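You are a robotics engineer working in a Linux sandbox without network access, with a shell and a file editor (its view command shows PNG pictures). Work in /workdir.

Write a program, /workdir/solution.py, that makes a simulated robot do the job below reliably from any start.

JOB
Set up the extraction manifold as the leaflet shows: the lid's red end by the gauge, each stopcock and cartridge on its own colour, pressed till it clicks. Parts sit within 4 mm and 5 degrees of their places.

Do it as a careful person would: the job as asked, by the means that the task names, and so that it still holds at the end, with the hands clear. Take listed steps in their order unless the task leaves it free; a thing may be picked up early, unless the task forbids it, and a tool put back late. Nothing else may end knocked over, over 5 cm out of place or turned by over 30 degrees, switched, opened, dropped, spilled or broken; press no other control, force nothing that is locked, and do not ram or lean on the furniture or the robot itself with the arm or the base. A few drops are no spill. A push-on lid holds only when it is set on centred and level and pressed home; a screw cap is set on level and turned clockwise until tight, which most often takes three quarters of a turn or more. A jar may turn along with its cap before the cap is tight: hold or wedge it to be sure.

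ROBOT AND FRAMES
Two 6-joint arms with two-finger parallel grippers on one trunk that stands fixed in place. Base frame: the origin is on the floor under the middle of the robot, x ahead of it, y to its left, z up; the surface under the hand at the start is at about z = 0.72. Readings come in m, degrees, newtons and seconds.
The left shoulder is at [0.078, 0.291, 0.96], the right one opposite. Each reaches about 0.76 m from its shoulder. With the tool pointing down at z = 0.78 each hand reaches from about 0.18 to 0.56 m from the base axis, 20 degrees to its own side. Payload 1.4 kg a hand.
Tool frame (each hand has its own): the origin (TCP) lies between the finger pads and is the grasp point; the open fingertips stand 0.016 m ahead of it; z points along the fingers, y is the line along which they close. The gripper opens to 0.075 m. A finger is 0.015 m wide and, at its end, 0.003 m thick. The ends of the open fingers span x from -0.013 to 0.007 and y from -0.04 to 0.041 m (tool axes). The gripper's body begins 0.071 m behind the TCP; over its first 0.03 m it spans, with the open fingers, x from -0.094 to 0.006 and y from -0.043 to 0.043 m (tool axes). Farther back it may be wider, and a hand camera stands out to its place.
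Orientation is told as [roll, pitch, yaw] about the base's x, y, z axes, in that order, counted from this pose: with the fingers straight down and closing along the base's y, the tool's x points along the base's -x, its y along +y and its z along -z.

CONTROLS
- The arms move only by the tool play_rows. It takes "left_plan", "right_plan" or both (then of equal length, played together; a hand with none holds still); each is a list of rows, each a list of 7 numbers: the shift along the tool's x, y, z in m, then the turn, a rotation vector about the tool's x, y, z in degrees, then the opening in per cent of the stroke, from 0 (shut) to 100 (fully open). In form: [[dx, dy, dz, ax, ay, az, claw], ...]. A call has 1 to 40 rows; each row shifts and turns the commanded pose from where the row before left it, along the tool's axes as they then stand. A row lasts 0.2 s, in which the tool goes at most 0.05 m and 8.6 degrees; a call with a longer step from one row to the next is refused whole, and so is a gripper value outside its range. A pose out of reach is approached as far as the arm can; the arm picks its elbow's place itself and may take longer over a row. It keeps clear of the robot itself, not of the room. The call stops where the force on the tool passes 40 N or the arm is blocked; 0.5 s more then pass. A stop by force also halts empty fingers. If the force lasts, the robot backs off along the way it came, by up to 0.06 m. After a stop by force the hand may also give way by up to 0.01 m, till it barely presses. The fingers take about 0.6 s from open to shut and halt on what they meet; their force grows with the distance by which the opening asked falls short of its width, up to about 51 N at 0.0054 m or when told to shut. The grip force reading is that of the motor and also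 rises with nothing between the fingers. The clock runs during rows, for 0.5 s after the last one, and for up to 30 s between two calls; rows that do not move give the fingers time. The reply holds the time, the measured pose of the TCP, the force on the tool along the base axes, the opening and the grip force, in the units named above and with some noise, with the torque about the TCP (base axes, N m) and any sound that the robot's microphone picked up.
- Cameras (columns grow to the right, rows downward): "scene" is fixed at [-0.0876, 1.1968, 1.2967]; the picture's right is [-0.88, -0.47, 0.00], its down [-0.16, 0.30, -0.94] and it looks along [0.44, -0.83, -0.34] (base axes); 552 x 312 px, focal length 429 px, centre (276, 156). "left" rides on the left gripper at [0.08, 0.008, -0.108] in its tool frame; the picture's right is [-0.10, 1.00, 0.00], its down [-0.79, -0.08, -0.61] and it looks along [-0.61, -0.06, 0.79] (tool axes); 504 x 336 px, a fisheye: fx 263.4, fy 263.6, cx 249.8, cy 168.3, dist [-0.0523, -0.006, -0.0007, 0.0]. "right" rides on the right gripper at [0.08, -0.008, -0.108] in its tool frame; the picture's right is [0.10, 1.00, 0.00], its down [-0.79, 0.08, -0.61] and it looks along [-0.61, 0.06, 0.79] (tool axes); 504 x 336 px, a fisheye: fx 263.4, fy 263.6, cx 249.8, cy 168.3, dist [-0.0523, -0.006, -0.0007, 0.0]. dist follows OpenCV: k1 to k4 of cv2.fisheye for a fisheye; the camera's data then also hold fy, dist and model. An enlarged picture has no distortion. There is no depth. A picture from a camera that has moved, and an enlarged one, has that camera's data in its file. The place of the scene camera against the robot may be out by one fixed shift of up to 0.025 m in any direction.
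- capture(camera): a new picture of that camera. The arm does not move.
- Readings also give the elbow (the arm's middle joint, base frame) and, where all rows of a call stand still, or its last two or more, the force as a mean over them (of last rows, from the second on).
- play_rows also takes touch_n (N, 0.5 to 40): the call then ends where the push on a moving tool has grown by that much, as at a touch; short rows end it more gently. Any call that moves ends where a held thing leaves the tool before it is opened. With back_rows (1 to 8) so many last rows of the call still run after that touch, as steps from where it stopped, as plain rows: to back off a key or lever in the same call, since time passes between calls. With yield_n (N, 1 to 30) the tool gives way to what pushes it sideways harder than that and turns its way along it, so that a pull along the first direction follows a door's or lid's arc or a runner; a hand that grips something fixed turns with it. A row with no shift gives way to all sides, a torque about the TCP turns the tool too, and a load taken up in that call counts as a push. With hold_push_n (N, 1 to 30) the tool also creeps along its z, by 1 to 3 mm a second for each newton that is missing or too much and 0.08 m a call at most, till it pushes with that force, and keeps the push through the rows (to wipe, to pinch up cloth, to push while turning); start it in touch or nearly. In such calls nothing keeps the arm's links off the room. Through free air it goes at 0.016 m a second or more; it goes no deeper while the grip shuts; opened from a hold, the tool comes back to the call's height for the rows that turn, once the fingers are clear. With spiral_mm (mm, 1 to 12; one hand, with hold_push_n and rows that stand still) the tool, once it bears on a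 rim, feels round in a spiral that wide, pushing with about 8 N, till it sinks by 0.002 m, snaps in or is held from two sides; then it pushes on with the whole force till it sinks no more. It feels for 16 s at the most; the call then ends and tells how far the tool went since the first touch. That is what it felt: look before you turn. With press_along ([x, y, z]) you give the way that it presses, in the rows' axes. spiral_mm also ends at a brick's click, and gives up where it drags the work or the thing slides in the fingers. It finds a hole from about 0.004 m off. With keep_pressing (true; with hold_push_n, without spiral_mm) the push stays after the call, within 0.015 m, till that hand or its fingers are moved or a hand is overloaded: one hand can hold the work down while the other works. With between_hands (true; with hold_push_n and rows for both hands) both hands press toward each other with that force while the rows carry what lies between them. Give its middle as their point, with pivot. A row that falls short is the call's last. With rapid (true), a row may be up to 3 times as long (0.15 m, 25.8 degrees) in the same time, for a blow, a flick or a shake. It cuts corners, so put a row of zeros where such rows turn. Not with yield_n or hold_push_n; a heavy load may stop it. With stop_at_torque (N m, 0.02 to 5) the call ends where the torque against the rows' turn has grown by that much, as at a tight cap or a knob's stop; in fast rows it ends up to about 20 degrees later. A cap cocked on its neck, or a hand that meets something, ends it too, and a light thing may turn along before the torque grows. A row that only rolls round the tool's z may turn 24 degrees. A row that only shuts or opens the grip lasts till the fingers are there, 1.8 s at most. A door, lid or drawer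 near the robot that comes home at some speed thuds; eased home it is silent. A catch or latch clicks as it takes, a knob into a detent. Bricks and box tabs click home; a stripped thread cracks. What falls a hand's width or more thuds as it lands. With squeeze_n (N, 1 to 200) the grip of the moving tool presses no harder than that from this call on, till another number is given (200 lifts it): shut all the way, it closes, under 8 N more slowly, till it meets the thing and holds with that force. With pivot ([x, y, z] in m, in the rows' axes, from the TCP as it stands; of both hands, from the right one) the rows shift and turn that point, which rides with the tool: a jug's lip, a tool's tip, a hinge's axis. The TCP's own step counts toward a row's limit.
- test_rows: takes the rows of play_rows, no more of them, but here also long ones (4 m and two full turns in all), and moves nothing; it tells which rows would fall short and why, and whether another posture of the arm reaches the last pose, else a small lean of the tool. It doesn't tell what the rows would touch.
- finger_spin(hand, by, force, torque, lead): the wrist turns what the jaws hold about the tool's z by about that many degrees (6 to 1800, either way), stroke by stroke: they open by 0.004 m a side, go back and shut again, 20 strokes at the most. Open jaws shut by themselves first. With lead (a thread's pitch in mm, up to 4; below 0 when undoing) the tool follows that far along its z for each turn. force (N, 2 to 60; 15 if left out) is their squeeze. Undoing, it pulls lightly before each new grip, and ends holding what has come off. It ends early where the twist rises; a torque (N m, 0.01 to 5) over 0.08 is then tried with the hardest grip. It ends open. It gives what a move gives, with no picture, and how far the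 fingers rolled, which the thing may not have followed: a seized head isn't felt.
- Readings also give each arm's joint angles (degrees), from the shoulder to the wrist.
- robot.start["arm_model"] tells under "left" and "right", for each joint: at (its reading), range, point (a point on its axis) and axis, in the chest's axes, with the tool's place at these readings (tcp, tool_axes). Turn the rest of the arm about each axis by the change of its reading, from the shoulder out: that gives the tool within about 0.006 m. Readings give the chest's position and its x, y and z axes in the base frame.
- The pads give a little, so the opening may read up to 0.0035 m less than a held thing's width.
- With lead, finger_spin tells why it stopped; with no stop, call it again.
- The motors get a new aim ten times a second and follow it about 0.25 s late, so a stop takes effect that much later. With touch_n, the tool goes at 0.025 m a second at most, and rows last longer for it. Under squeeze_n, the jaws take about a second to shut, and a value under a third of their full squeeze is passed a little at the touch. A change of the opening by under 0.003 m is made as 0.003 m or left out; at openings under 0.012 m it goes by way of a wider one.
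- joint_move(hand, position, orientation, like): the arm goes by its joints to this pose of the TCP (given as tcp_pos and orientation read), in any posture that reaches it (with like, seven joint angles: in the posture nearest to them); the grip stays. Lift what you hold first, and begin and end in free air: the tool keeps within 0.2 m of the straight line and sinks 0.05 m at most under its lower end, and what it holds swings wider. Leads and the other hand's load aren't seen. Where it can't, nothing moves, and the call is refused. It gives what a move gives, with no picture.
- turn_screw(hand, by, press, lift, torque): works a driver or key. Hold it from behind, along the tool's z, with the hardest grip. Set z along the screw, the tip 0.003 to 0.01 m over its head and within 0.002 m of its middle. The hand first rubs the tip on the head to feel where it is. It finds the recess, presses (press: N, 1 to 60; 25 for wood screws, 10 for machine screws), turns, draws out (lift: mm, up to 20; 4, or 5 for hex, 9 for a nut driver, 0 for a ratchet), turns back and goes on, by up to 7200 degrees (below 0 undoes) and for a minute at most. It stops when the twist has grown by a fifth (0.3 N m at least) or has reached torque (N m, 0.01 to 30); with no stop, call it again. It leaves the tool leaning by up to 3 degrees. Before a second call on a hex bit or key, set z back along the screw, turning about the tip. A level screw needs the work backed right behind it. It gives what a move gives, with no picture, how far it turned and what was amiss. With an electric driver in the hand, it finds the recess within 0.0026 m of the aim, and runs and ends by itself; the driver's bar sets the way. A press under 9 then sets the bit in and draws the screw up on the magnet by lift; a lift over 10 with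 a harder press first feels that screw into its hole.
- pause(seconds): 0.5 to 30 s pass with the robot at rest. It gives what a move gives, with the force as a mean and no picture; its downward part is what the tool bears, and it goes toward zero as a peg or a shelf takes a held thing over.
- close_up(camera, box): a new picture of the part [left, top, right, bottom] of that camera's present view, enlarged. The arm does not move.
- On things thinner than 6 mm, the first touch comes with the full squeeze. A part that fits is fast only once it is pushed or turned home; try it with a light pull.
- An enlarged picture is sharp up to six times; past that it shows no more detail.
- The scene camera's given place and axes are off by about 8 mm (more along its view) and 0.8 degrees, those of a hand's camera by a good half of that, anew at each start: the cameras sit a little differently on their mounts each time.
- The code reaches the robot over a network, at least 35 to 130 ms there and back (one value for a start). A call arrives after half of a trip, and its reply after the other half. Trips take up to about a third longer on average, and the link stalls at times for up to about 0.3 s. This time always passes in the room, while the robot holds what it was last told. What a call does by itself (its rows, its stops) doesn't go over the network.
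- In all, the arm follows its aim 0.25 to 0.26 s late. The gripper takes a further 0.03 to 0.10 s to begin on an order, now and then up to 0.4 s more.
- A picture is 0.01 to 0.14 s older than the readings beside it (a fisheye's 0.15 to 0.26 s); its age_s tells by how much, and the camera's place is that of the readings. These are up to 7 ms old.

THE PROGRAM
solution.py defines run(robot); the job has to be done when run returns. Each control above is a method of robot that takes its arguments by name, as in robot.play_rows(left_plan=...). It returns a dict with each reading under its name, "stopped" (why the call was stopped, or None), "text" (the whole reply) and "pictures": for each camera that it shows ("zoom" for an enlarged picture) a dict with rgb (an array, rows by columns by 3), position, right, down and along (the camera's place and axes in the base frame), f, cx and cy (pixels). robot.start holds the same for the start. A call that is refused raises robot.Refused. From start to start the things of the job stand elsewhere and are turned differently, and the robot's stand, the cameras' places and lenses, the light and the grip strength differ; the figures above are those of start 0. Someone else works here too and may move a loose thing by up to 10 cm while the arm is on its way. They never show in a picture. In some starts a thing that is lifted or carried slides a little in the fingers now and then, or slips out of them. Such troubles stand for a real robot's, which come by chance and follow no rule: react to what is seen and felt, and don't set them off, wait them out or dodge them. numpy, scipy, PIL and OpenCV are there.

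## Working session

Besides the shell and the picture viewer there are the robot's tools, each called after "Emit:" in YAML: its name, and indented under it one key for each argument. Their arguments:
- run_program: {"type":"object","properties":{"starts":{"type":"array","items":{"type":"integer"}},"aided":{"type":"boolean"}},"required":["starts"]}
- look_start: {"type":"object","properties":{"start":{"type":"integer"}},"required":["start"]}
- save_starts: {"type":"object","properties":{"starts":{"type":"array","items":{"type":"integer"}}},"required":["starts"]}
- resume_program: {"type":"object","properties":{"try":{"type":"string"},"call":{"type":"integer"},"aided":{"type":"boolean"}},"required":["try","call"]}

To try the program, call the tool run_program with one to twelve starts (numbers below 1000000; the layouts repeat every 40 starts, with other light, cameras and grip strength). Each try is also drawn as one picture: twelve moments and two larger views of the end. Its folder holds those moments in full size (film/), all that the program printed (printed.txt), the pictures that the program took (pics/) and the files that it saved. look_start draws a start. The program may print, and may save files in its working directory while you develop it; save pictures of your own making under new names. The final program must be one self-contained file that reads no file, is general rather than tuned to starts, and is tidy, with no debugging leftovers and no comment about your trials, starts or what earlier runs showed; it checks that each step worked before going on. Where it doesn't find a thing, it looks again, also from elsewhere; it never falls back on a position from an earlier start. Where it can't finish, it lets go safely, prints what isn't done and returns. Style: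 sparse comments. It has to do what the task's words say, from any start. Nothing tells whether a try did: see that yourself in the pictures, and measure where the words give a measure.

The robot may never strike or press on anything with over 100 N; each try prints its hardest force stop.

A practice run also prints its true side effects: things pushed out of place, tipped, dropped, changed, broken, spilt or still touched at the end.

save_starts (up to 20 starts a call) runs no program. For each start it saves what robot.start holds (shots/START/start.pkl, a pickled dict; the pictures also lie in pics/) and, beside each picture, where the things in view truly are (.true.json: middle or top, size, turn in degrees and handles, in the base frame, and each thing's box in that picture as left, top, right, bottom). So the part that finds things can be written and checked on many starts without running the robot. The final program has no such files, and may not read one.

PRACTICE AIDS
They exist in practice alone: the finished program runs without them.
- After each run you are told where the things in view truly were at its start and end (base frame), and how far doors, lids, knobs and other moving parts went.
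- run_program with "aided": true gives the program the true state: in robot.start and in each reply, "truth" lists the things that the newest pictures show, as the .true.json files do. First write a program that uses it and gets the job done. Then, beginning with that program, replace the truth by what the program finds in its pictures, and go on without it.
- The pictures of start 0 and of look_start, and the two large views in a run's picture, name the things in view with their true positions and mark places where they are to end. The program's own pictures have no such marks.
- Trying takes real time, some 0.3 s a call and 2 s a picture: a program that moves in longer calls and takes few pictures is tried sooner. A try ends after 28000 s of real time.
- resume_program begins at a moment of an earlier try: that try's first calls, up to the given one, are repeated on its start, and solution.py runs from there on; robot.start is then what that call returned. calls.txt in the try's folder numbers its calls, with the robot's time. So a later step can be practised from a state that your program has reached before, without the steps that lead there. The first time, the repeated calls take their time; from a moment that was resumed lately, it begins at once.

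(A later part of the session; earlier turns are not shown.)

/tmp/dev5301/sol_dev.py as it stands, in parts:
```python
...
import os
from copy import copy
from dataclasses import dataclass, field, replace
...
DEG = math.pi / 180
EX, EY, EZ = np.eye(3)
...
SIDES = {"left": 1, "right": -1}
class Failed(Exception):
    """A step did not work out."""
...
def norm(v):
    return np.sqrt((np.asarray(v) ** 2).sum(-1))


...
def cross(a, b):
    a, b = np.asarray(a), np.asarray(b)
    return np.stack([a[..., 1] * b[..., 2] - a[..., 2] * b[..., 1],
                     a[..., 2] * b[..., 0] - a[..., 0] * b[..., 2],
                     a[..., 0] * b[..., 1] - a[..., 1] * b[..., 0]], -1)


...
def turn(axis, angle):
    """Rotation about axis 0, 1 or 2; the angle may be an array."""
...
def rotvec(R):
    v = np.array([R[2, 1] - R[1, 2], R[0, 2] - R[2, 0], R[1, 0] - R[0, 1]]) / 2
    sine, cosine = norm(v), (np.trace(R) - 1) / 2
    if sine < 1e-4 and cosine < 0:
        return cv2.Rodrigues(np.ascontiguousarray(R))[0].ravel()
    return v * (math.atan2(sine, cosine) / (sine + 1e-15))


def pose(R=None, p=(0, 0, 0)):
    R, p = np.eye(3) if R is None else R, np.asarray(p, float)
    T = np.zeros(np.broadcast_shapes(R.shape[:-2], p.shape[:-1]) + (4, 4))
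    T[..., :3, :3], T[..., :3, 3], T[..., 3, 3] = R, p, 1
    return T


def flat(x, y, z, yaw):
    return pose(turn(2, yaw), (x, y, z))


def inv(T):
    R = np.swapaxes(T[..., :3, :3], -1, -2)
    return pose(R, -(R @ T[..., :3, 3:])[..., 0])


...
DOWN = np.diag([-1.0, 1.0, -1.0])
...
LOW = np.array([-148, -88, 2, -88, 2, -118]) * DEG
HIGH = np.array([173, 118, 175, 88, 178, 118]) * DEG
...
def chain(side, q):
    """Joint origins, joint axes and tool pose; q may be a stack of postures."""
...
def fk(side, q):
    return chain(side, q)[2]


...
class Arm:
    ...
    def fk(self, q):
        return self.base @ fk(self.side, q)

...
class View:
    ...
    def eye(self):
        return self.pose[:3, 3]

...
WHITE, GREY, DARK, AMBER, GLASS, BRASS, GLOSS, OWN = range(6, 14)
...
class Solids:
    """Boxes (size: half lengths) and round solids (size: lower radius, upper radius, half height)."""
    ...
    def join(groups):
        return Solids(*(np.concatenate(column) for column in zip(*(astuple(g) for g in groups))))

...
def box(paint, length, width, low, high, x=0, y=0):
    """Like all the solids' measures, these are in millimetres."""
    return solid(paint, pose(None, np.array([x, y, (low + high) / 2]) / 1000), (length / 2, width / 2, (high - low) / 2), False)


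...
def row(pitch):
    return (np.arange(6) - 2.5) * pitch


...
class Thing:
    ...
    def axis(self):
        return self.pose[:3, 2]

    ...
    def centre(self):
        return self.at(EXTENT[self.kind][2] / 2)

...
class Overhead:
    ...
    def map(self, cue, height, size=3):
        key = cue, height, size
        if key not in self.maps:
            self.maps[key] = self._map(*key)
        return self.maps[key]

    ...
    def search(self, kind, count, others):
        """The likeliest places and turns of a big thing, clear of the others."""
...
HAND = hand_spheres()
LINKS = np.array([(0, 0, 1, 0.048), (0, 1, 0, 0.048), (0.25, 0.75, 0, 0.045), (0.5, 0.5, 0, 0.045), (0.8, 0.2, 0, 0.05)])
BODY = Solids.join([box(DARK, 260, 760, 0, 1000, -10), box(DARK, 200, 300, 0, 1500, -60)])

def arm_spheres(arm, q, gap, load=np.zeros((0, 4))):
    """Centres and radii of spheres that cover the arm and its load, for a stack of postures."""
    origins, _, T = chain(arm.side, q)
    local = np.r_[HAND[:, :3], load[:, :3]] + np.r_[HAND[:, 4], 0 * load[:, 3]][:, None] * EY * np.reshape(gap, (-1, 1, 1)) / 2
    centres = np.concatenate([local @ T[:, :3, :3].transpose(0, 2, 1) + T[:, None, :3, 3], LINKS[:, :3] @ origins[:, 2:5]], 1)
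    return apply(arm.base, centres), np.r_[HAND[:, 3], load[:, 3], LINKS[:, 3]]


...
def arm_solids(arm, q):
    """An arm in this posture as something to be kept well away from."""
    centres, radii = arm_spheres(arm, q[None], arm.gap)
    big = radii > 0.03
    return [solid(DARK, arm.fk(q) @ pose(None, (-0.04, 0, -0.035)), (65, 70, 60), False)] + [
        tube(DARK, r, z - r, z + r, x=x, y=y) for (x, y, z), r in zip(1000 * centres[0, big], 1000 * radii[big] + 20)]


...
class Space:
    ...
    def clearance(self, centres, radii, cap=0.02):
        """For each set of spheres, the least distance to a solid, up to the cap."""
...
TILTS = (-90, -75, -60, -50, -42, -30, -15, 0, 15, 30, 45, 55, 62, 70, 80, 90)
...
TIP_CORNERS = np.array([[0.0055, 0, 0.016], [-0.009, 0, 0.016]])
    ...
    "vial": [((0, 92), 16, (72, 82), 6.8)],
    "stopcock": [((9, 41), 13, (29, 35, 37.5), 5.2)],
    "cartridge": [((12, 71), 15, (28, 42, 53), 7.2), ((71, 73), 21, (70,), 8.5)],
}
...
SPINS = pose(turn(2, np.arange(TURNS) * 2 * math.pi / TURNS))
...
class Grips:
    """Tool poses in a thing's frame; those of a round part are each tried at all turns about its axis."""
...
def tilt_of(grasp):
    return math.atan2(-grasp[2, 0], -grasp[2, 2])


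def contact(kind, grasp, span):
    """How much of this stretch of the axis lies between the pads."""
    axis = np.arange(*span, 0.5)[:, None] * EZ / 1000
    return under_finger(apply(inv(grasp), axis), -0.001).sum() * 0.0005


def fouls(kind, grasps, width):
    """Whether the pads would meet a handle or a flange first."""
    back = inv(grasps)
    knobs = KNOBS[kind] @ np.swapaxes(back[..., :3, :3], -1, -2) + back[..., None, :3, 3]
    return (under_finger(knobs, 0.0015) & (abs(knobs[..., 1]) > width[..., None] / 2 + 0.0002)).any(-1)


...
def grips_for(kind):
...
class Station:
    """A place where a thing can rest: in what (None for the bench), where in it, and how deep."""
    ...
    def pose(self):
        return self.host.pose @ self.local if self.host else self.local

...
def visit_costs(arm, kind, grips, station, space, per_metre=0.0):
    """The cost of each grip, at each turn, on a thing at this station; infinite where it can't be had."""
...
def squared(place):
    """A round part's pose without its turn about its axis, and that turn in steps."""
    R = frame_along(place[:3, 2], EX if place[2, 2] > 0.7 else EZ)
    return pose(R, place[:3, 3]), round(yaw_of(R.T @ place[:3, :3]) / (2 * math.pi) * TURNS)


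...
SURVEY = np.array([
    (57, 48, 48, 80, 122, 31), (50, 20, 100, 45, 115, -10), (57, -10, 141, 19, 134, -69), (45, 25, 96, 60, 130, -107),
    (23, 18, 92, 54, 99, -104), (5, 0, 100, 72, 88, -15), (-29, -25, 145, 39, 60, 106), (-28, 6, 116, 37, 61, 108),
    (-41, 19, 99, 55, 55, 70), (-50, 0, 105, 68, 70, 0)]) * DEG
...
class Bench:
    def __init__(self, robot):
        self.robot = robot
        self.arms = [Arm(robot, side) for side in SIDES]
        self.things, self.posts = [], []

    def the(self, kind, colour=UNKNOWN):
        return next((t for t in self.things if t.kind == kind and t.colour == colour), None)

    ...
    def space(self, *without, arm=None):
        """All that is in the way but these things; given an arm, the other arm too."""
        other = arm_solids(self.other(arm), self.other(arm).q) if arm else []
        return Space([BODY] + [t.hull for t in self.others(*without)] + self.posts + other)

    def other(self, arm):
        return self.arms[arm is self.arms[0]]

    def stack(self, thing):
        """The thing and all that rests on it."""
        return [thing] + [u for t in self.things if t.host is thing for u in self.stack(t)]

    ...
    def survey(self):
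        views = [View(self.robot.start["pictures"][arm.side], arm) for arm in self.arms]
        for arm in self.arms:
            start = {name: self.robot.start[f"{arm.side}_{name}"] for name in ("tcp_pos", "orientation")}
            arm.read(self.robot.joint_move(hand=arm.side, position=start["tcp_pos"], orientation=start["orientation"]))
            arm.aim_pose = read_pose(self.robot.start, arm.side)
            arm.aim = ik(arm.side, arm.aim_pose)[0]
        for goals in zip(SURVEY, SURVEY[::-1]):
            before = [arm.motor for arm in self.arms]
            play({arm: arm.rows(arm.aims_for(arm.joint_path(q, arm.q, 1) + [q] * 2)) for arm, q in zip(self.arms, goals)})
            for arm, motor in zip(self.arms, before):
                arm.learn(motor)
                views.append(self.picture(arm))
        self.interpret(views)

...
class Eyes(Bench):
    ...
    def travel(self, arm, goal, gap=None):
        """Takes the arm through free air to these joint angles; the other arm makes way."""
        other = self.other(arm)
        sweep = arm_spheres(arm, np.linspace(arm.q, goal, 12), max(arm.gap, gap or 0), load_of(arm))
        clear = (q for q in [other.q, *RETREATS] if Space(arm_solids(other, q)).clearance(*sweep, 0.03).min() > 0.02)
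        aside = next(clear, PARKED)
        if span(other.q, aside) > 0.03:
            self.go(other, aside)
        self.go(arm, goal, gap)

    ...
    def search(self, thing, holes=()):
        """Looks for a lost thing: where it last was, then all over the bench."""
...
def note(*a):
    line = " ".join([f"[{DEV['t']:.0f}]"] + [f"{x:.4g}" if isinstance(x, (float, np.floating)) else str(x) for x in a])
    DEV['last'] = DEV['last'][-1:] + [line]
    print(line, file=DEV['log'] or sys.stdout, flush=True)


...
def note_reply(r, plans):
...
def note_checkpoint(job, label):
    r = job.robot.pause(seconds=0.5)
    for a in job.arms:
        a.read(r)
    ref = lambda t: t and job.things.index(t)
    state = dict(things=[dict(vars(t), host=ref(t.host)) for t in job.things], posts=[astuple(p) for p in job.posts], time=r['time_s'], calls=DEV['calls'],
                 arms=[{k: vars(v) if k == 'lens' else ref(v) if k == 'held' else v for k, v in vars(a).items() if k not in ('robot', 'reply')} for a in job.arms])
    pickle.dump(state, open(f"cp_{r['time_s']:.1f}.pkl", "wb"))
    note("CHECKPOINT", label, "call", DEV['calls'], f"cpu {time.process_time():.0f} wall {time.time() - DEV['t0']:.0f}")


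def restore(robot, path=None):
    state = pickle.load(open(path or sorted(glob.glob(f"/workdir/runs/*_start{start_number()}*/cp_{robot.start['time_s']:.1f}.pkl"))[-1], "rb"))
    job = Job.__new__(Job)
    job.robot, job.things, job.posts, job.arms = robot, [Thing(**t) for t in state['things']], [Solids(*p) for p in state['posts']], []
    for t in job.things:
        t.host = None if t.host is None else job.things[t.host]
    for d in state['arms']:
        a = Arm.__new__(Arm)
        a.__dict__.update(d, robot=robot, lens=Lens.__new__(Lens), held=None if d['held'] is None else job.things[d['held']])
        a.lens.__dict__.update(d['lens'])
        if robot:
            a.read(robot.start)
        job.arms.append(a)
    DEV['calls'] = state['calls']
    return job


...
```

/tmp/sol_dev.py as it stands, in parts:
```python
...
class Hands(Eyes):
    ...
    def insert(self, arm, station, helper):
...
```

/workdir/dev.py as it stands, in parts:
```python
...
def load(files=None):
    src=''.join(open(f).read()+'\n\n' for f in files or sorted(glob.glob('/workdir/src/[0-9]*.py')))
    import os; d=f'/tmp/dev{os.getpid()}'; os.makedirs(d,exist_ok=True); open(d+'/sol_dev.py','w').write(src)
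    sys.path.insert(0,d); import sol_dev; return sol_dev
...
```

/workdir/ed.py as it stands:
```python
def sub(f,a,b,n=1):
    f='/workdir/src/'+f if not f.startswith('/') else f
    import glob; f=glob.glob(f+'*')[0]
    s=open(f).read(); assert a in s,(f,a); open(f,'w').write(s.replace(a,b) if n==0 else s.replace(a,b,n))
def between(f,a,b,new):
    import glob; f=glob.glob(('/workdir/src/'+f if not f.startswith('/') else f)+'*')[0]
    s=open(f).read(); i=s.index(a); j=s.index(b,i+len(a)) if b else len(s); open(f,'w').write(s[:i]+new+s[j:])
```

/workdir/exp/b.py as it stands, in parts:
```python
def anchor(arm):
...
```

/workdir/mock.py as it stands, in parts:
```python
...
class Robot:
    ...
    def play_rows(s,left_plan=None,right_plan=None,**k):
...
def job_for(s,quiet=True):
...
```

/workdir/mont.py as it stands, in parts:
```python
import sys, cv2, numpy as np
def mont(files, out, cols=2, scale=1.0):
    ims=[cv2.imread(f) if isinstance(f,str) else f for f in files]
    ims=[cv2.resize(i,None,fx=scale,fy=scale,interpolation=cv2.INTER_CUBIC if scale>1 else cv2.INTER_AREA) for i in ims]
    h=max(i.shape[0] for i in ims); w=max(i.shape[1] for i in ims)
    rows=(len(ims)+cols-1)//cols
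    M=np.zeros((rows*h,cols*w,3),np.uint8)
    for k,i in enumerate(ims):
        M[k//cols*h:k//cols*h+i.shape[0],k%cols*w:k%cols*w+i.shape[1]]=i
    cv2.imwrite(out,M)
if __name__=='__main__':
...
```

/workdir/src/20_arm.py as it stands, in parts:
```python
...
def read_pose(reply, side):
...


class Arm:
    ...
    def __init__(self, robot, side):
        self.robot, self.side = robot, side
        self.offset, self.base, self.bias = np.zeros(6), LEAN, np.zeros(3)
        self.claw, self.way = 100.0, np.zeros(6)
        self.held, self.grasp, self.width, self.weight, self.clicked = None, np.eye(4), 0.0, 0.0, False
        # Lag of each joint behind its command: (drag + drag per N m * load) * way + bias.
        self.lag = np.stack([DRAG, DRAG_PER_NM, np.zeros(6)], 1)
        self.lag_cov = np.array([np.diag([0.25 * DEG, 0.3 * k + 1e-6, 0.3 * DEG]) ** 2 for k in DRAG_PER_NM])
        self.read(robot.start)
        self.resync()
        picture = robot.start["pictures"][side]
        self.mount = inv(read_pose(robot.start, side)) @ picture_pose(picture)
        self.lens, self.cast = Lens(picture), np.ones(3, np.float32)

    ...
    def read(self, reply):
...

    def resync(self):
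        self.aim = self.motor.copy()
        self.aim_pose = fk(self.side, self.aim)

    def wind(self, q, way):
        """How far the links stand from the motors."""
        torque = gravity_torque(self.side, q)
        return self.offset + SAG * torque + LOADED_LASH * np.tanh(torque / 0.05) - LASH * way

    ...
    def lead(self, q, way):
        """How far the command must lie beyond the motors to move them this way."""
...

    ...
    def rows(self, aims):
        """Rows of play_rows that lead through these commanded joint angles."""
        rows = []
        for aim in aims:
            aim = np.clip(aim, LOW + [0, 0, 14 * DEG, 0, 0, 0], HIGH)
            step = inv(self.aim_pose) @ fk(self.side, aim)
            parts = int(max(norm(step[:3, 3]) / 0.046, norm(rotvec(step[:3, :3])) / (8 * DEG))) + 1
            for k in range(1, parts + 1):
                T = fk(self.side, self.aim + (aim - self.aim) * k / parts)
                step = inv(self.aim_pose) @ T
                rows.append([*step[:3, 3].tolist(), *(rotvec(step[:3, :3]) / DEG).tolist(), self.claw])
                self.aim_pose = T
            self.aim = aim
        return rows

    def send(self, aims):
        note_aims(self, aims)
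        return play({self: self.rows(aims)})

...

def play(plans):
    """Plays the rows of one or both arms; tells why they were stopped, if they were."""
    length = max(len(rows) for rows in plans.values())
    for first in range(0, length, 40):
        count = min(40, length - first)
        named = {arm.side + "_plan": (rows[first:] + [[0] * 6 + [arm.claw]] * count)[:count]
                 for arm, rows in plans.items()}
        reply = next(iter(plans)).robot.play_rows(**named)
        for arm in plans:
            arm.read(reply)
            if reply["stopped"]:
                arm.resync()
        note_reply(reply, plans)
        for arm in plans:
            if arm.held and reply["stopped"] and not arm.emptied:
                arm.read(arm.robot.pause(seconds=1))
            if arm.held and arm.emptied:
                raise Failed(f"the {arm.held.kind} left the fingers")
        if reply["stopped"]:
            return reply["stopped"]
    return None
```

```bash
cd /workdir; cat > t55.py <<'EOF'
from dev import *
import re,collections
D=pickle.load(open('runs/014_start1/tests.pkl','rb'))
k=0
for d in D:
    if 'body' in d['text'] and k<3: print(d['text'][:500]); k+=1
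c=collections.Counter()
for s in (0,1,2,3,4,6,7,8):
    for d in pickle.load(open(f'runs/014_start{s}/tests.pkl','rb')):
        c[(s,re.sub(r'[\d.]+','#',' '.join(re.findall(r'\(row \d+: ([^;]*);',d['text'])[:1]) or d['text'][:30]))]+=1
for k,v in sorted(c.items()): print(k,v)
EOF
python3 t55.py
```

```text
right hand would fall short: row 29, 30 (row 29: the arm would meet the robot's body; short by 0.007 m and 1.0 degrees; no clear posture reaches the last pose from here; it does with the tool turned by [-20.0, 18.0, -14.0] degrees about the base axes)
right hand would fall short: row 29, 30 (row 29: the arm would meet the robot's body; short by 0.008 m and 1.0 degrees; no clear posture reaches the last pose from here; it does with the tool turned by [-3.0, 15.0, 0.0] degrees about the base axes)
right hand would fall short: row 30 (row 30: the arm would meet the robot's body; short by 0.005 m and 1.0 degrees; no clear posture reaches the last pose from here; it does with the tool turned by [-13.0, 7.0, -3.0] degrees about the base axes)
(0, 'every row is in reach') 236
(0, "the arm would meet the robot's body") 24
(1, 'every row is in reach') 233
(1, "the arm would meet the robot's body") 27
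(2, 'every row is in reach') 104
(2, 'the arm would meet the other arm') 4
(2, "the arm would meet the robot's body") 12
(3, 'every row is in reach') 109
(3, 'the arm would meet the other arm') 2
(3, "the arm would meet the robot's body") 9
(4, 'every row is in reach') 102
(4, 'the arm would meet the other arm') 11
(4, "the arm would meet the robot's body") 7
(6, 'every row is in reach') 102
(6, 'the arm would meet the other arm') 10
(6, "the arm would meet the robot's body") 8
(7, 'every row is in reach') 105
(7, 'the arm would meet the other arm') 10
(7, "the arm would meet the robot's body") 5
(8, 'every row is in reach') 56
(8, 'the arm would meet the other arm') 58
(8, "the arm would meet the robot's body") 6
```

```bash
cd /workdir; cat > t56.py <<'EOF'
from dev import *
import re
from scipy.optimize import minimize
def load(why):
    out=[]
    for s in (0,1,2,3,4,6,7,8):
        for d in pickle.load(open(f'runs/014_start{s}/tests.pkl','rb')):
            m=re.search(r'\(row (\d+): ([^;]*); short by ([\d.]+) m',d['text'])
            n=int(m.group(1)) if m else 31
            for k in range(max(n-4,0),min(n,30)):
                bad=k==n-1
                if bad and why not in m.group(2): continue
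                if not bad and m and k==n-2 and 0: continue
                out.append((d['side'],d['path'][k],bad,float(m.group(3)) if bad else 0,d['other']))
    return out
if __name__=='__main__':
    D=load('body')
    class A: base=np.eye(4)
    rows=[]
    for side,q,bad,short,_ in D:
        a=A(); a.side=side
        c,r=arm_spheres(a,q[None],0.075); c=c[0]*(1,SIDES[side],1)
        o=chain(side,q)[0]*(1,SIDES[side],1)
        rows.append((bad,short,c,q,o))
    pickle.dump((rows,r),open('/tmp/body.pkl','wb'))
    B=[x for x in rows if x[0]]
    for bad,short,c,q,o in B[::2]:
        k=(c[:,0]-r).argmin()
        print(np.round(q/DEG).astype(int),f"short{short*1000:.0f} sph{k-len(r)}",np.round(1000*c[k]).astype(int),f"x-r {1000*(c[k,0]-r[k]):.0f}", 'p4',np.round(1000*o[3]).astype(int))
EOF
python3 t56.py | sed 's/  */ /g'
```

```text
[ 50 7 157 -21 80 -17] short11 sph-1 [ 109 241 1178] x-r 59 p4 [ 173 164 1004]
[ 55 33 122 43 108 -65] short5 sph-1 [ 173 139 1141] x-r 123 p4 [245 37 982]
[ 50 12 152 6 139 5] short3 sph-1 [ 123 225 1175] x-r 73 p4 [ 189 148 1001]
[-31 48 122 75 60 70] short5 sph-30 [181 334 858] x-r 168 p4 [332 461 906]
[ 49 19 138 21 92 -61] short6 sph-1 [ 148 198 1170] x-r 98 p4 [ 227 106 1008]
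[ 69 45 85 61 101 -86] short16 sph-1 [ 150 63 1123] x-r 100 p4 [ 214 -106 1033]
[ 64 25 114 36 92 -99] short13 sph-1 [ 135 143 1169] x-r 85 p4 [ 205 -4 1050]
[ 52 54 123 71 143 21] short2 sph-6 [154 207 927] x-r 122 p4 [249 57 875]
[ 65 42 142 -48 139 104] short13 sph-1 [ 145 114 1108] x-r 95 p4 [160 80 910]
[ 44 27 132 43 97 -64] short9 sph-1 [ 181 182 1154] x-r 131 p4 [263 101 989]
[-11 20 148 4 52 5] short9 sph-1 [ 189 324 1164] x-r 139 p4 [277 341 983]
[ 77 55 64 55 117 -14] short5 sph-1 [ 124 22 1098] x-r 74 p4 [ 168 -168 1046]
[ 74 4 146 -4 128 91] short7 sph-1 [ 80 231 1188] x-r 30 p4 [ 119 95 1044]
[ 71 78 72 -47 104 34] short5 sph-1 [162 4 981] x-r 112 p4 [ 208 -130 837]
[ 66 49 85 14 54 -43] short10 sph-1 [ 167 59 1106] x-r 117 p4 [ 237 -101 1004]
[-30 15 142 52 76 89] short6 sph-1 [ 162 358 1175] x-r 112 p4 [ 268 419 1014]
[-34 16 148 19 87 19] short6 sph-1 [ 157 366 1171] x-r 107 p4 [242 424 996]
[ 57 27 155 -15 135 -82] short3 sph-1 [ 142 175 1147] x-r 92 p4 [166 138 950]
[ 76 46 109 -48 91 -30] short21 sph-1 [ 120 66 1105] x-r 70 p4 [152 -58 949]
[ 62 39 112 28 94 3] short9 sph-1 [ 165 106 1128] x-r 115 p4 [230 -15 980]
[ 61 14 147 -21 97 106] short6 sph-1 [ 113 204 1174] x-r 63 p4 [ 166 107 1005]
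[ 61 40 113 -17 100 63] short21 sph-1 [ 169 105 1123] x-r 119 p4 [232 -10 970]
[ 69 57 71 34 76 -16] short6 sph-1 [ 165 33 1084] x-r 115 p4 [ 232 -138 1000]
[ 69 34 136 -12 122 -48] short12 sph-1 [ 127 125 1133] x-r 77 p4 [155 50 947]
[ 59 -2 155 -13 92 -61] short8 sph-1 [ 82 263 1186] x-r 32 p4 [ 149 150 1032]
[-38 -5 148 38 91 95] short3 sph-1 [ 90 323 1191] x-r 40 p4 [ 213 417 1062]
[ 82 32 108 10 141 -41] short5 sph-1 [ 87 103 1155] x-r 37 p4 [ 109 -59 1036]
[ 57 28 139 -31 115 53] short16 sph-1 [ 151 161 1148] x-r 101 p4 [200 85 967]
[ 60 43 102 37 94 20] short9 sph-1 [ 180 94 1120] x-r 130 p4 [257 -37 987]
[ 50 32 137 35 110 -42] short12 sph-1 [ 176 162 1139] x-r 126 p4 [231 96 957]
[-37 48 142 25 44 43] short5 sph-5 [211 414 825] x-r 163 p4 [244 440 886]
[ 29 -71 169 40 74 -86] short3 sph-1 [ -96 388 1051] x-r -146 p4 [ 78 290 1070]
[ 73 48 121 -54 141 -45] short14 sph-1 [ 128 72 1090] x-r 78 p4 [153 -8 906]
[ -9 -43 145 40 84 17] short3 sph-1 [ -47 283 1155] x-r -97 p4 [ 152 315 1159]
[ 30 3 149 25 123 55] short7 sph-1 [ 117 267 1186] x-r 67 p4 [ 233 199 1035]
[ 15 15 155 21 127 -53] short6 sph-1 [ 166 271 1168] x-r 116 p4 [244 250 983]
[-28 -2 154 28 73 73] short3 sph-1 [ 100 322 1186] x-r 50 p4 [ 217 384 1033]
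[ 65 31 114 5 81 -75] short18 sph-1 [ 142 123 1152] x-r 92 p4 [ 205 -15 1019]
[-54 11 137 54 63 16] short4 sph-1 [ 123 388 1184] x-r 73 p4 [ 207 505 1042]
[ 63 66 114 -70 56 -76] short9 sph-1 [ 184 57 1021] x-r 134 p4 [207 13 825]
[ 72 35 124 37 146 -6] short5 sph-1 [ 121 108 1134] x-r 71 p4 [156 0 967]
[ 67 63 106 -59 90 9] short16 sph-1 [ 168 47 1036] x-r 118 p4 [201 -32 853]
[ 70 45 109 -48 56 -76] short12 sph-1 [ 143 77 1109] x-r 93 p4 [187 -44 953]
[ 50 14 141 29 99 -48] short8 sph-1 [ 135 212 1177] x-r 85 p4 [ 217 116 1020]
[-43 14 138 38 80 20] short6 sph-1 [ 146 381 1178] x-r 96 p4 [ 244 473 1028]
[ 68 54 86 -5 113 76] short12 sph-1 [ 163 45 1084] x-r 113 p4 [ 224 -105 964]
[-59 29 137 43 44 56] short4 sph-1 [ 150 447 1146] x-r 100 p4 [199 528 968]
[-15 67 140 23 26 104] short4 sph-20 [150 246 752] x-r 128 p4 [258 354 817]
[ 70 1 148 -22 121 8] short11 sph-1 [ 81 243 1188] x-r 31 p4 [ 130 111 1044]
```

```bash
cd /workdir; cat > t57.py <<'EOF'
from dev import *
from scipy.optimize import minimize
rows,r=pickle.load(open('/tmp/body.pkl','rb'))
bad=np.array([x[0] for x in rows]); C=np.array([x[2] for x in rows]); Q=np.array([x[3] for x in rows]); O=np.array([x[4] for x in rows])
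print(len(bad),bad.sum())
n=len(HAND)
T=fk('left',Q)
big=np.flatnonzero(r[:n]>0.012)
hand,hr=C[:,big],r[big]
fore=np.stack([O[:,2]+(O[:,3]-O[:,2])*t for t in np.linspace(0,1,7)],1)
wrist=np.stack([O[:,3]+(O[:,4]-O[:,3])*t for t in (0,.5,1)],1)
def boxd(P,xf,hw,lo,hi):
    out=np.stack([P[...,0]-xf,abs(P[...,1])-hw,np.maximum(lo-P[...,2],P[...,2]-hi)],-1)
    return norm(np.maximum(out,0))+np.minimum(out.max(-1),0)
def parts(p):
    res=[]
    for b in p[:12].reshape(3,4):
        res+=[(boxd(hand,*b)-hr).min(1),(boxd(fore,*b)-p[12]).min(1),(boxd(wrist,*b)-p[13]).min(1)]
    return np.array(res)
def loss(p):
    d=parts(p).min(0)/0.003
    return (np.logaddexp(0,np.where(bad,d,-d))*np.where(bad,4,1)).sum()+20*((p-p0)**2).sum()
best=None
for k in range(6):
    p0=np.array([.13,.36,.85,.97, .1,.1,0.,1.0, .09,.1,1.,1.4, .045,.045]); 
    res=minimize(loss,p0+np.random.default_rng(k).normal(size=14)*.02*(k>0),method='Powell',options=dict(maxiter=8,xtol=1e-3))
    d=parts(res.x); m=d.min(0)
    print(round(res.fun),np.round(res.x*1000).astype(int),'bad',np.round(1000*np.percentile(m[bad],[5,50,90,97,100])),'ok<0',(m[~bad]<0).sum(),np.bincount(d.argmin(0)[bad],minlength=9))
    if best is None or res.fun<best.fun: best=res
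d=parts(best.x); m=d.min(0)
for k in np.flatnonzero(bad&(m>0.005)): print(np.round(Q[k]/DEG),round(m[k]*1000),d[:,k].argmin(),np.round(T[k,:3,3]*1000))
EOF
timeout 500 python3 t57.py | sed 's/  */ /g'
```

```text
3818 98
379 [ 170 428 802 846 42 411 0 1001 -136 283 1179 1400 48 40] bad [-25. -7. 2. 5. 10.] ok<0 80 [80 4 10 0 2 0 0 2 0]
398 [ 170 429 793 846 119 289 1010 959 11 48 1000 1400 42 38] bad [-26. -7. 2. 4. 8.] ok<0 84 [78 3 9 3 1 4 0 0 0]
505 [ 169 429 802 846 67 412 0 996 -111 70 1000 1400 48 42] bad [-26. -7. 3. 6. 41.] ok<0 89 [76 4 12 3 2 1 0 0 0]
379 [ 170 428 802 846 42 411 0 1001 -136 283 1180 1400 48 40] bad [-25. -7. 2. 5. 10.] ok<0 79 [80 4 10 0 2 0 0 2 0]
405 [ 171 428 803 845 116 289 1011 957 11 67 1000 1400 22 41] bad [-26. -8. 3. 6. 9.] ok<0 86 [77 0 14 3 0 4 0 0 0]
499 [ 170 428 790 848 -114 340 0 1086 5 55 1000 1400 46 29] bad [-26. -6. 2. 7. 25.] ok<0 87 [85 5 5 0 3 0 0 0 0]
[-38. -5. 148. 38. 91. 95.] 8 0 [234. 383. 820.]
[ 82. 32. 108. 10. 141. -41.] 10 0 [261. -88. 884.]
[ 65. 10. 136. 23. 117. -76.] 5 0 [284. 94. 851.]
[-15. 67. 140. 23. 26. 104.] 7 2 [228. 172. 738.]
```

```bash
cd /workdir; cat > t58.py <<'EOF'
from t56 import *
D=load('other arm')
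class A: base=np.eye(4); gap=.075
def arm(side):
    a=A(); a.side=side; a.fk=lambda q:fk(side,q); return a
res=[]
for side,q,bad,short,oq in D:
    a,b=arm(side),arm('left' if side=='right' else 'right')
    c,r=arm_spheres(a,q[None],.075); c2,r2=arm_spheres(b,oq[None],.075)
    d=norm(c[0][:,None]-c2[0])-r[:,None]-r2
    i,j=np.unravel_index(d.argmin(),d.shape)
    res.append((bad,d.min(),Space(arm_solids(b,oq)).clearance(c,r,.1)[0],i-len(r),j-len(r)))
res=np.array(res); bad=res[:,0]>0
print('sphere bad',np.round(1000*np.percentile(res[bad,1],[5,25,50,75,90,97,100])),'solids bad',np.round(1000*np.percentile(res[bad,2],[5,25,50,75,90,97,100])))
print(np.round(res[bad][np.argsort(-res[bad,1])[:8]],3))
EOF
python3 t58.py; python3 mont.py v/a.png 2 1.3 runs/014_start0/film/*0*.png 2>&1 | tail -1; ls runs/014_start0/film | head -20
```

```text
sphere bad [-47. -29.  -3.  21.  35.  52.  54.] solids bad [-77. -62. -40. -10.  10.  21.  29.]
[[  1.     0.05   0.02  -4.    -5.  ]
 [  1.     0.05   0.02  -5.    -1.  ]
 [  1.     0.05   0.03 -20.   -24.  ]
 [  1.     0.05   0.03  -5.   -23.  ]
 [  1.     0.04   0.01 -20.   -76.  ]
 [  1.     0.04   0.01  -4.    -5.  ]
 [  1.     0.04   0.    -5.   -30.  ]
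 [  1.     0.04   0.01  -5.   -30.  ]]
00_0s.png
01_6s.png
02_6s.png
03_11s.png
04_16s.png
05_21s.png
06_21s.png
07_26s.png
08_31s.png
09_36s.png
10_36s.png
11_37s.png
```

```bash
cd /workdir; cat ed.py
cat > /tmp/e1.py <<'EOF'
from ed import *
sub('20','''        self.read(robot.start)
        self.resync()
''','''        self.read(robot.start)
        self.other, self.adrift = None, True
        self.aim, self.aim_pose = self.motor, read_pose(robot.start, side)
''')
between('20','    def resync(self):','    def wind(self','''    def anchor(self):
        """At the start and after a stop the command isn't known exactly, so it is set anew."""
        self.aim = self.motor + self.lead(self.motor, 0 * self.way)
        self.aim_pose = fk(self.side, self.aim)
        R = self.aim_pose[:3, :3] @ DOWN
        angles = np.arctan2((R[2, 1], -R[2, 0], R[1, 0]), (R[2, 2], norm(R[:2, 0]), R[0, 0])) / DEG
        with suppress(self.robot.Refused):
            self.read(self.robot.joint_move(hand=self.side, position=self.aim_pose[:3, 3].tolist(), orientation=angles.tolist(),
                                            like=list(self.reply[self.side + "_joint angles"])))
            self.adrift = bool(self.reply["stopped"])
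        note("anchored", self.side, not self.adrift, (self.aim - self.motor) / DEG)

''')
between('20','''        rows = []
        for aim in aims:''','    def send(self','''        rows, ahead = [], [np.clip(aim, LOW + [0, 0, 14 * DEG, 0, 0, 0], HIGH) for aim in aims]
        while ahead:
            T = fk(self.side, ahead[0])
            step = inv(self.aim_pose) @ T
            shift, spin = step[:3, 3], rotvec(step[:3, :3]) / DEG
            if norm(shift) > 0.049 or norm(spin) > 8.5:
                ahead.insert(0, (self.aim + ahead[0]) / 2)
            else:
                rows.append([*shift.tolist(), *spin.tolist(), self.claw])
                self.aim, self.aim_pose = ahead.pop(0), T
        return rows

''')
s=open('src/20_arm.py').read()
s=s[:s.index('def play(plans):')]+'''def play(plans):
    """Plays the rows of one or both arms; tells why they were stopped, if they were."""
    one, length = next(iter(plans)), max(len(rows) for rows in plans.values())
    for first in range(0, length, 40):
        count = min(40, length - first)
        reply = one.robot.play_rows(**{arm.side + "_plan": (rows[first:] + [[0] * 6 + [arm.claw]] * count)[:count]
                                       for arm, rows in plans.items()})
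        for arm in one, one.other:
            arm.read(reply)
            arm.adrift |= bool(reply["stopped"])
        note_reply(reply, plans)
        for arm in one, one.other:
            if arm.adrift and (reply["stopped"] or first + count == length):
                arm.anchor()
        for arm in plans:
            if arm.held and arm.emptied:
                raise Failed(f"the {arm.held.kind} left the fingers")
        if reply["stopped"]:
            return reply["stopped"]
    return None
'''
open('src/20_arm.py','w').write(s)
sub('10','from copy import copy','from contextlib import suppress\nfrom copy import copy')
sub('70','''        self.things, self.posts = [], []
''','''        self.arms[0].other, self.arms[1].other = self.arms[::-1]
        self.things, self.posts = [], []
''')
between('70','    def other(self, arm):','    def stack(self','')
between('70','''            start = {name: self.robot''','''        for goals in zip(SURVEY''','''            arm.anchor()
''')
import re,glob
for f in glob.glob('src/*.py'):
    s=open(f).read(); t=s.replace('self.other(arm)','arm.other')
    if t!=s: open(f,'w').write(t)
sub('60','BODY = Solids.join([box(DARK, 260, 760, 0, 1000, -10),','BODY = Solids.join([box(DARK, 260, 760, 0, 1000, -10), box(DARK, 352, 870, 795, 852),')
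sub('72','clearance(*sweep, 0.03).min() > 0.02)','clearance(*sweep, 0.04).min() > 0.028)')
sub('90',"if k not in ('robot', 'reply')}","if k not in ('robot', 'reply', 'other')}")
sub('90','''        if robot:
            a.read(robot.start)
        job.arms.append(a)
''','''        if robot:
            a.read(robot.start)
            a.anchor()
        job.arms.append(a)
    job.arms[0].other, job.arms[1].other = job.arms[::-1]
''')
EOF
PYTHONPATH=/workdir python3 /tmp/e1.py; grep -n "resync\|read_pose" src/*.py dev.py mock.py; cat dev.py | head -50
```

```text
def sub(f,a,b,n=1):
    f='/workdir/src/'+f if not f.startswith('/') else f
    import glob; f=glob.glob(f+'*')[0]
    s=open(f).read(); assert a in s,(f,a); open(f,'w').write(s.replace(a,b) if n==0 else s.replace(a,b,n))
def between(f,a,b,new):
    import glob; f=glob.glob(('/workdir/src/'+f if not f.startswith('/') else f)+'*')[0]
    s=open(f).read(); i=s.index(a); j=s.index(b,i+len(a)) if b else len(s); open(f,'w').write(s[:i]+new+s[j:])
src/20_arm.py:15:def read_pose(reply, side):
src/20_arm.py:33:        self.aim, self.aim_pose = self.motor, read_pose(robot.start, side)
src/20_arm.py:35:        self.mount = inv(read_pose(robot.start, side)) @ picture_pose(picture)
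mock.py:29:    for a,q in zip(J.arms,(SURVEY[-1],SURVEY[0])): a.motor=q.copy(); a.resync(); a.gap=.075
import sys,glob,pickle,types,time,json
import numpy as np
np.set_printoptions(precision=3,suppress=True,linewidth=200)
def load(files=None):
    src=''.join(open(f).read()+'\n\n' for f in files or sorted(glob.glob('/workdir/src/[0-9]*.py')))
    import os; d=f'/tmp/dev{os.getpid()}'; os.makedirs(d,exist_ok=True); open(d+'/sol_dev.py','w').write(src)
    sys.path.insert(0,d); import sol_dev; return sol_dev
S=load(); globals().update({k:v for k,v in vars(S).items() if not k.startswith('__')})
from mont import mont
def survey(s,run='009'):
    log,start=pickle.load(open(f'/workdir/runs/{run}_start{s}/survey.pkl','rb'))
    robot=types.SimpleNamespace(start=start)
    A={sd:Arm(robot,sd) for sd in SIDES}
    V=[View(start['pictures'][sd],A[sd]) for sd in SIDES]
    for l in log:
        a=A[l['side']]; a.motor,a.way,a.gap=l['motor'],l['way'],l['gap']; V.append(View(l['pic'],a))
    return A,V
def show(ims,name,cols=2,scale=1.0): mont([np.ascontiguousarray(i[...,::-1]) if i.ndim==3 else cv2.cvtColor(i,cv2.COLOR_GRAY2BGR) for i in ims],f'/workdir/v/{name}.png',cols,scale)
def calibrated(s,run='009',extra=None):
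    A,V=survey(s,run)
    Z=[]
    if extra:
        for l in pickle.load(open(f'/workdir/runs/{extra}_start{s}/log.pkl','rb')):
            a=A[l['side']]; a.read(l['r']); a.way=np.sign(l['qc']-a.motor)*0.7
            Z+=[View(z,a) for z in l['zooms']]; 
            V.append(View(l['pic'],a)); V[-1].zooms=Z[len(Z)-len(l['zooms']):]
    pts=calibrate(list(A.values()),V)
    for v in V:
        for z in getattr(v,'zooms',[]): z.place(v.q-v.motor-v.arm.wind(v.motor,v.way))
    for a in A.values(): a.cast=bench_cast([v for v in V if v.arm is a])
    return (A,V,pts,Z) if extra else (A,V,pts)
def draw(view,things,others=(),scale=1,crop=None,reach=.002):
    im=cv2.resize(view.rgb,None,fx=scale,fy=scale,interpolation=cv2.INTER_CUBIC); allp=[]
    m=cv2.resize(view.mask,None,fx=scale,fy=scale,interpolation=cv2.INTER_NEAREST); cv2.drawContours(im,cv2.findContours(m,1,1)[0],-1,(0,120,255),1)
    for o in outlines_of(list(things),view,list(others),reach):
        allp.append(o.pixels)
        for p,s in zip(o.pixels,o.scores()):
            cv2.circle(im,np.round(((p+.5)*scale-.5)*8).astype(int),6,(0,255,255) if s>.3 else (255,0,255),-1,cv2.LINE_AA,3)
    if crop:
        if not allp: return None
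        p=np.concatenate(allp)*scale; c=(p.min(0)+p.max(0))/2
        im=cv2.getRectSubPix(im,(crop,crop),tuple(np.round(c)))
    return im
def ortho(v,T,w,h,res):
    X,Y=np.meshgrid(np.arange(-w,w,res),np.arange(h,-h,-res)); return sample(v.rgb,v.project(apply(T,np.stack([X,Y,0*X],-1))))
def bench(s,fresh=False):
    import os
    f=f'/workdir/cache/bench{s}.pkl'; os.makedirs('/workdir/cache',exist_ok=True)
    A,V=survey(s); B=Bench.__new__(Bench); B.robot=None; B.arms=list(A.values()); B.things=[]; B.posts=[]
    if fresh or not os.path.exists(f):
```

```bash
cd /workdir; cat > /tmp/e2.py <<'EOF'
from ed import *
sub('/workdir/mock.py','a.motor=q.copy(); a.resync(); a.gap=.075','a.motor=q.copy(); a.aim=q.copy(); a.aim_pose=fk(a.side,q); a.gap=.075; a.adrift=False')
sub('/workdir/dev.py',"B.things=[]; B.posts=[]\n","B.things=[]; B.posts=[]; B.arms[0].other,B.arms[1].other=B.arms[::-1]\n")
sub('62','''    "stopcock": [((9, 41), 13, (29, 35, 37.5), 5.2)],
    "cartridge": [((12, 71), 15, (28, 42, 53), 7.2), ((71, 73), 21, (70,), 8.5)],''','''    "stopcock": [((9, 41), 13, (31, 35, 37.5, 40), 6)],
    "cartridge": [((12, 71), 15, (28, 37, 45, 53), 7.8)],''')
EOF
PYTHONPATH=/workdir python3 /tmp/e2.py; sed -n 50,70p dev.py; cat > t59.py <<'EOF'
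from mock import *
kind=sys.argv[1]; G=grips_for(kind); tl=np.array([round(tilt_of(g)/DEG) for g in G.pose]); U=sorted(set(tl))
print(U,[ (tl==u).sum() for u in U])
def line(c): return ''.join('.' if not np.isfinite(c[tl==u]).any() else str(int(min(c[tl==u].min(),9))) for u in U)
for s in map(int,sys.argv[2:]):
    J=job_for(s); tank=J.the('tank'); l=J.the('lid'); l.host=tank; l.pose=tank.pose@flat(0,0,.109,0)
    J.things=[t for t in J.things if t.kind not in('vial','carrier')]
    if kind=='cartridge':
        for c in range(6): J.the('stopcock',c).pose=l.pose@flat(row(.035)[c],0,.023,0)
    for c in range(6):
        t=J.the(kind,c)
        if not t: continue
        sp=J.space(t); here,roll=squared(t.pose)
        own=np.where(fouls(kind,G.spins@G.pose[:,None],G.width[:,None]),np.inf,0)
        P=[own+np.roll(visit_costs(a,kind,G,Station(None,here,t.depth),sp),-roll,1) for a in J.arms]
        port=Station(l,flat(row(.035)[c],0,.023+.032*(kind=='cartridge'),0),.009)
        Q=[visit_costs(a,kind,G,port,sp) for a in J.arms]
        print(s,c,'up' if t.upright else f"{math.atan2(t.axis[1],t.axis[0])/DEG:4.0f} r{roll*7.5:4.0f}",np.round(t.centre[:2],2),'pick',*map(line,P),'put',*map(line,Q))
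EOF
python3 t59.py stopcock 0 1 2 3 6 8
```

```text
    if fresh or not os.path.exists(f):
        B.interpret(V); pickle.dump((B.things,B.posts,[(a.offset,a.mount,a.base,a.cast) for a in B.arms]),open(f,'wb'))
    B.things,B.posts,ar=pickle.load(open(f,'rb'))
    for a,x in zip(B.arms,ar): a.offset,a.mount,a.base,a.cast=x
    for v in V: v.place()
    B.views=V
    return B
def fits(run):
    out={}
    with open(f'/workdir/runs/{run}/fits.pkl','rb') as f:
        while True:
            try: d=pickle.load(f)
            except EOFError: return out
            out[d['n']]=d
def case(d):
    V=[]
    for w in d['views']:
        v=View.__new__(View); v.rgb=cv2.imdecode(w['png'],1); v.lens=Lens.__new__(Lens); v.lens.__dict__.update(w['lens'])
        a=v.arm=Arm.__new__(Arm); a.__dict__.update({k:w[k] for k in('side','mount','cast','base','offset')})
        v.__dict__.update({k:w[k] for k in('motor','way','gap','q','pose')}); v.other_arm=w.get('other_arm',(np.zeros((0,3)),np.zeros(0))); V.append(v)
    mk=lambda t:Thing(**{k:x for k,x in t.items() if k in Thing.__dataclass_fields__})
[np.int64(-90), np.int64(-75), np.int64(-60), np.int64(-50), np.int64(-42), np.int64(-30), np.int64(-15), np.int64(0), np.int64(15), np.int64(30), np.int64(45), np.int64(55), np.int64(62), np.int64(70), np.int64(80), np.int64(90)] [np.int64(4), np.int64(4), np.int64(3), np.int64(3), np.int64(2), np.int64(2), np.int64(3), np.int64(3), np.int64(3), np.int64(3), np.int64(3), np.int64(3), np.int64(3), np.int64(4), np.int64(4), np.int64(4)]
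0 0   51 r  38 [ 0.4  -0.11] pick ................ ................ put ..0000000000000. ..001....0000000
0 1    2 r  30 [0.32 0.09] pick ................ ................ put ..00000000000000 ..11......000000
0 2 -111 r  30 [ 0.38 -0.32] pick ................ ............0000 put ..00000000000000 ..........000000
0 3 up [ 0.36 -0.1 ] pick ....40000000.... ...000000000.... put ..00000.00000000 ...........00000
0 4  114 r  30 [ 0.3  -0.01] pick ................ ............0000 put ..00001..0000000 ...........00000
0 5   40 r  38 [ 0.41 -0.23] pick ................ ...............3 put ..000....0000000 ............0000
1 0   21 r  30 [ 0.29 -0.02] pick .............632 .............621 put ..00000..0000000 ...........00000
1 1  -18 r  30 [0.3  0.12] pick ................ ................ put ..00000000000000 ...........00000
1 2  139 r  30 [ 0.31 -0.07] pick ................ .............000 put ..00000000000000 ..........000000
1 3 -130 r  22 [ 0.33 -0.01] pick .............000 ................ put ..0000000000000. ..........000000
1 4  -64 r  -8 [0.3  0.07] pick .............000 .001.........001 put ..0000000000000. ..11......000000
1 5  -52 r  -8 [ 0.29 -0.16] pick ................ .01........0.000 put .00000000000000. ..0011...0000000
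2 0 up [ 0.37 -0.15] pick ....600.0000.... ...000000000.... put ..00000000000000 ..........000000
2 1   15 r  30 [0.31 0.04] pick ................ ................ put ..00000000000000 ..16......000000
2 2  119 r  30 [ 0.33 -0.31] pick ................ ............0000 put ..0000000000000. ..111....0000000
2 3  153 r  30 [ 0.3  -0.04] pick ................ ...............1 put ..0000000000000. ..0001...0000000
2 4 up [ 0.37 -0.07] pick ...000000000.... ...000000000.... put .00000000000000. ..0000...0000000
2 5   28 r  38 [ 0.32 -0.23] pick ................ ................ put .00000000000000. ..00001..0000000
3 0 -147 r  30 [ 0.32 -0.04] pick .............000 ................ put ..00000000000000 ...........00000
3 1   68 r  30 [0.34 0.1 ] pick ................ ................ put ..00000000000000 ...........00000
3 2  176 r  30 [ 0.36 -0.19] pick ................ ................ put ..0000000000000. ...........00000
3 3  -79 r  30 [ 0.4  -0.02] pick ................ ................ put ..0000000000000. ..........000000
3 4 -142 r  -8 [0.31 0.02] pick .1...........000 .1.............. put .10000000000000. ..........000000
3 5  -42 r   0 [ 0.31 -0.14] pick ................ .0...........000 put .00000000000005. ..........000000
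6 0   46 r  30 [ 0.34 -0.19] pick ................ ...............7 put ..0000...0000000 ..0011...0000000
6 1 -159 r  -8 [0.35 0.04] pick .001.........000 .001............ put ..0000...0000000 ..011.....000000
6 2 -160 r  30 [ 0.34 -0.31] pick ................ ................ put ..00000..0000000 ..........000000
6 3 up [ 0.41 -0.16] pick ...100...000.... ...000000000.... put ..10000..0000000 ..........000000
6 4 up [ 0.41 -0.12] pick ...0000.0000.... ...010000000.... put ..00000.00000000 ...........00000
6 5   -4 r -22 [ 0.39 -0.31] pick ................ ..............11 put ..00000.00000000 ...........00000
8 0   55 r  30 [ 0.35 -0.36] pick ................ ................ put ...........00000 ..0000...0000000
8 1   27 r  30 [ 0.37 -0.16] pick ................ .............000 put ..........000000 ..0000...0000000
8 2 up [ 0.4  -0.43] pick ................ ...000000000.... put ..........000000 ..6001...0000000
8 3   42 r  38 [ 0.36 -0.32] pick ................ ................ put ...1......000000 ..101....0000000
8 4  164 r  30 [ 0.33 -0.27] pick ................ ................ put ..0.......000000 ....1.....000000
8 5  -57 r -15 [ 0.34 -0.48] pick ................ ............0000 put ..0001...0000000 ..........000000
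```

```bash
cd /workdir; cat > /tmp/e3.py <<'EOF'
from ed import *
between('62','# Where a part may be pinched','KNOBS = {','''# Where a part may be pinched: the stretch of its axis, its width there, heights, depths of the axis in the fingers.
PINCHES = {
    "vial": ((0, 92), 16, (72, 82), (7,)),
    "stopcock": ((9, 41), 13, (31, 36, 38.5, 42.5), (6, 3.4)),
    "cartridge": ((12, 71), 15, (28, 37, 45, 53), (7.8, 4.2)),
}
''')
between('62','''    found = []
    for (span, width''','def bar_grips','''    found, (span, width, heights, depths) = [], PINCHES[kind]
    for tilt, height, depth in product(np.array(TILTS) * DEG, heights, depths):
        along = np.array([math.sin(tilt), 0, math.cos(tilt)])
        across = cross(along, EY) * (1 if tilt >= 0 else -1)
        pad = along * (along @ (-0.002, 0, 0.011)) + across * ((TIP_CORNERS @ across).max() - depth / 1000)
        R = turn(1, -tilt) @ DOWN
        grasp = pose(R, height / 1000 * EZ - R @ pad)
        length, shallow = contact(kind, grasp, span), depth < depths[0]
        if length >= 0.0062 and (abs(tilt) > 48 * DEG or not shallow):
            cost = max(0.012 - length, 0) * 120 + max(tilt - 45 * DEG, -0.7 * tilt, 0) * 0.8 + 2 * shallow
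            found.append((grasp, width / 1000, cost, len(found)))
    if kind == "stopcock":
        # End to end, which serves to lay it down elsewhere.
        for side, x in product((1, -1), (0.001, -0.002, -0.0045)):
            R = turn(0, side * math.pi / 2)
            found.append((pose(R, 0.0205 * EZ - R @ (x, 0, 0.0115)), 0.041, 1 + 200 * abs(x + 0.002), len(found)))
    return Grips(*map(np.array, zip(*found)), SPINS)


''')
EOF
PYTHONPATH=/workdir python3 /tmp/e3.py; sed -i 's/tl=np.array(\[round(tilt_of(g)\/DEG) for g in G.pose\])/tl=np.array([round(tilt_of(g)\/DEG) if w<.03 else 99 for g,w in zip(G.pose,G.width)])/; s/^print(U.*//; s/P=\[own+/P=[own+G.cost[:,None]+/' t59.py; sed -i 's/        print(s,c/        if not t.upright and np.min(P)>1.7: print(s,c/' t59.py; python3 t59.py stopcock 0 1 2 3 4 5 6 7 8 9 10 11; echo; python3 t59.py cartridge 0 1 2 3 4 5 6 7 8 9 10 11
```

```text
0 0   51 r  38 [ 0.4  -0.11] pick ................. ................. put ..0000000000000.. ..001....0000000.
0 5   40 r  38 [ 0.41 -0.23] pick ................. ..............832 put ..000....0000000. ............0000.
2 1   15 r  30 [0.31 0.04] pick ...............48 ...............42 put ..00000000000000. ..19......000000.
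2 5   28 r  38 [ 0.32 -0.23] pick ................3 ................1 put .00000000000000.. ..00001..0000000.
3 3  -79 r  30 [ 0.4  -0.02] pick ..............99. ..2...........99. put .80000000000000.. ..........000000.
4 1  101 r -30 [ 0.39 -0.06] pick .8..............5 ..............765 put ..00000000000000. ..........000000.
4 3   72 r  30 [0.38 0.02] pick ................3 ................2 put ..0000000000000.. ...00.....000000.
6 5   -4 r -22 [ 0.39 -0.31] pick ................. .............2121 put ..00000.00000000. ...........00000.
8 0   55 r  30 [ 0.35 -0.36] pick ................. ..............542 put ...........00000. ..0000...0000000.
8 3   42 r  38 [ 0.36 -0.32] pick ................. ................. put ...1......000000. ..001....0000000.
9 0  -91 r -30 [ 0.33 -0.32] pick ................. 322........932223 put ..00000..0000000. ..0001...0000000.
9 3   62 r -15 [ 0.4 -0.3] pick ................. 3.............439 put ..0.......000000. ..00000.00000000.
9 4  -39 r -15 [ 0.4  -0.15] pick ................. 4...............2 put ..........000000. ..00000.00000000.
10 5 -119 r  22 [ 0.31 -0.08] pick ..............553 9.4.............2 put .0000000000000... ..........000000.
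11 0  -56 r  38 [ 0.42 -0.02] pick ................2 ..............432 put ..00000..0000000. ...........00000.

0 1   28 r  -8 [ 0.49 -0.3 ] pick ................ .............542 put ..00000000000000 ..1.......000000
0 3   30 r  -8 [ 0.45 -0.3 ] pick ................ ............2222 put ..00001..0000000 ...........00000
1 1   88 r   0 [ 0.44 -0.14] pick .33............. 48............73 put ..00000.00000000 ...........00000
1 2   79 r -60 [0.44 0.04] pick ................ ................ put ..00000000000000 ..........000000
1 4   72 r -45 [ 0.43 -0.09] pick 323............4 ...............3 put ..00000000000000 ..11......000000
2 2   95 r -30 [ 0.52 -0.07] pick ................ 87.............9 put ..00000000000000 ..911.....000000
3 0   97 r -38 [0.43 0.03] pick 435............. .............333 put ..00000.00000000 ...........00000
4 3   27 r -38 [ 0.58 -0.31] pick ................ ...............3 put ..00000000000000 ..10......000000
6 4  -84 r   8 [ 0.47 -0.22] pick ................ 3132........3223 put ..00000..0000000 ...........00000
6 5   90 r   0 [ 0.44 -0.15] pick ..99............ 89...........998 put ..00000.00000000 ...........00000
8 4 -111 r -22 [ 0.53 -0.37] pick ................ 21...........9.. put ..0.......000000 ..........000000
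9 1   92 r   8 [ 0.42 -0.4 ] pick ................ 334.........8333 put ..0000...0000000 ..0000...0000000
9 2  -49 r -45 [ 0.5  -0.21] pick ................ ............2233 put ..000....0000000 ..00001..0000000
10 2  -90 r -52 [0.41 0.06] pick ............8222 323............. put ..00000000000000 ...........00000
```

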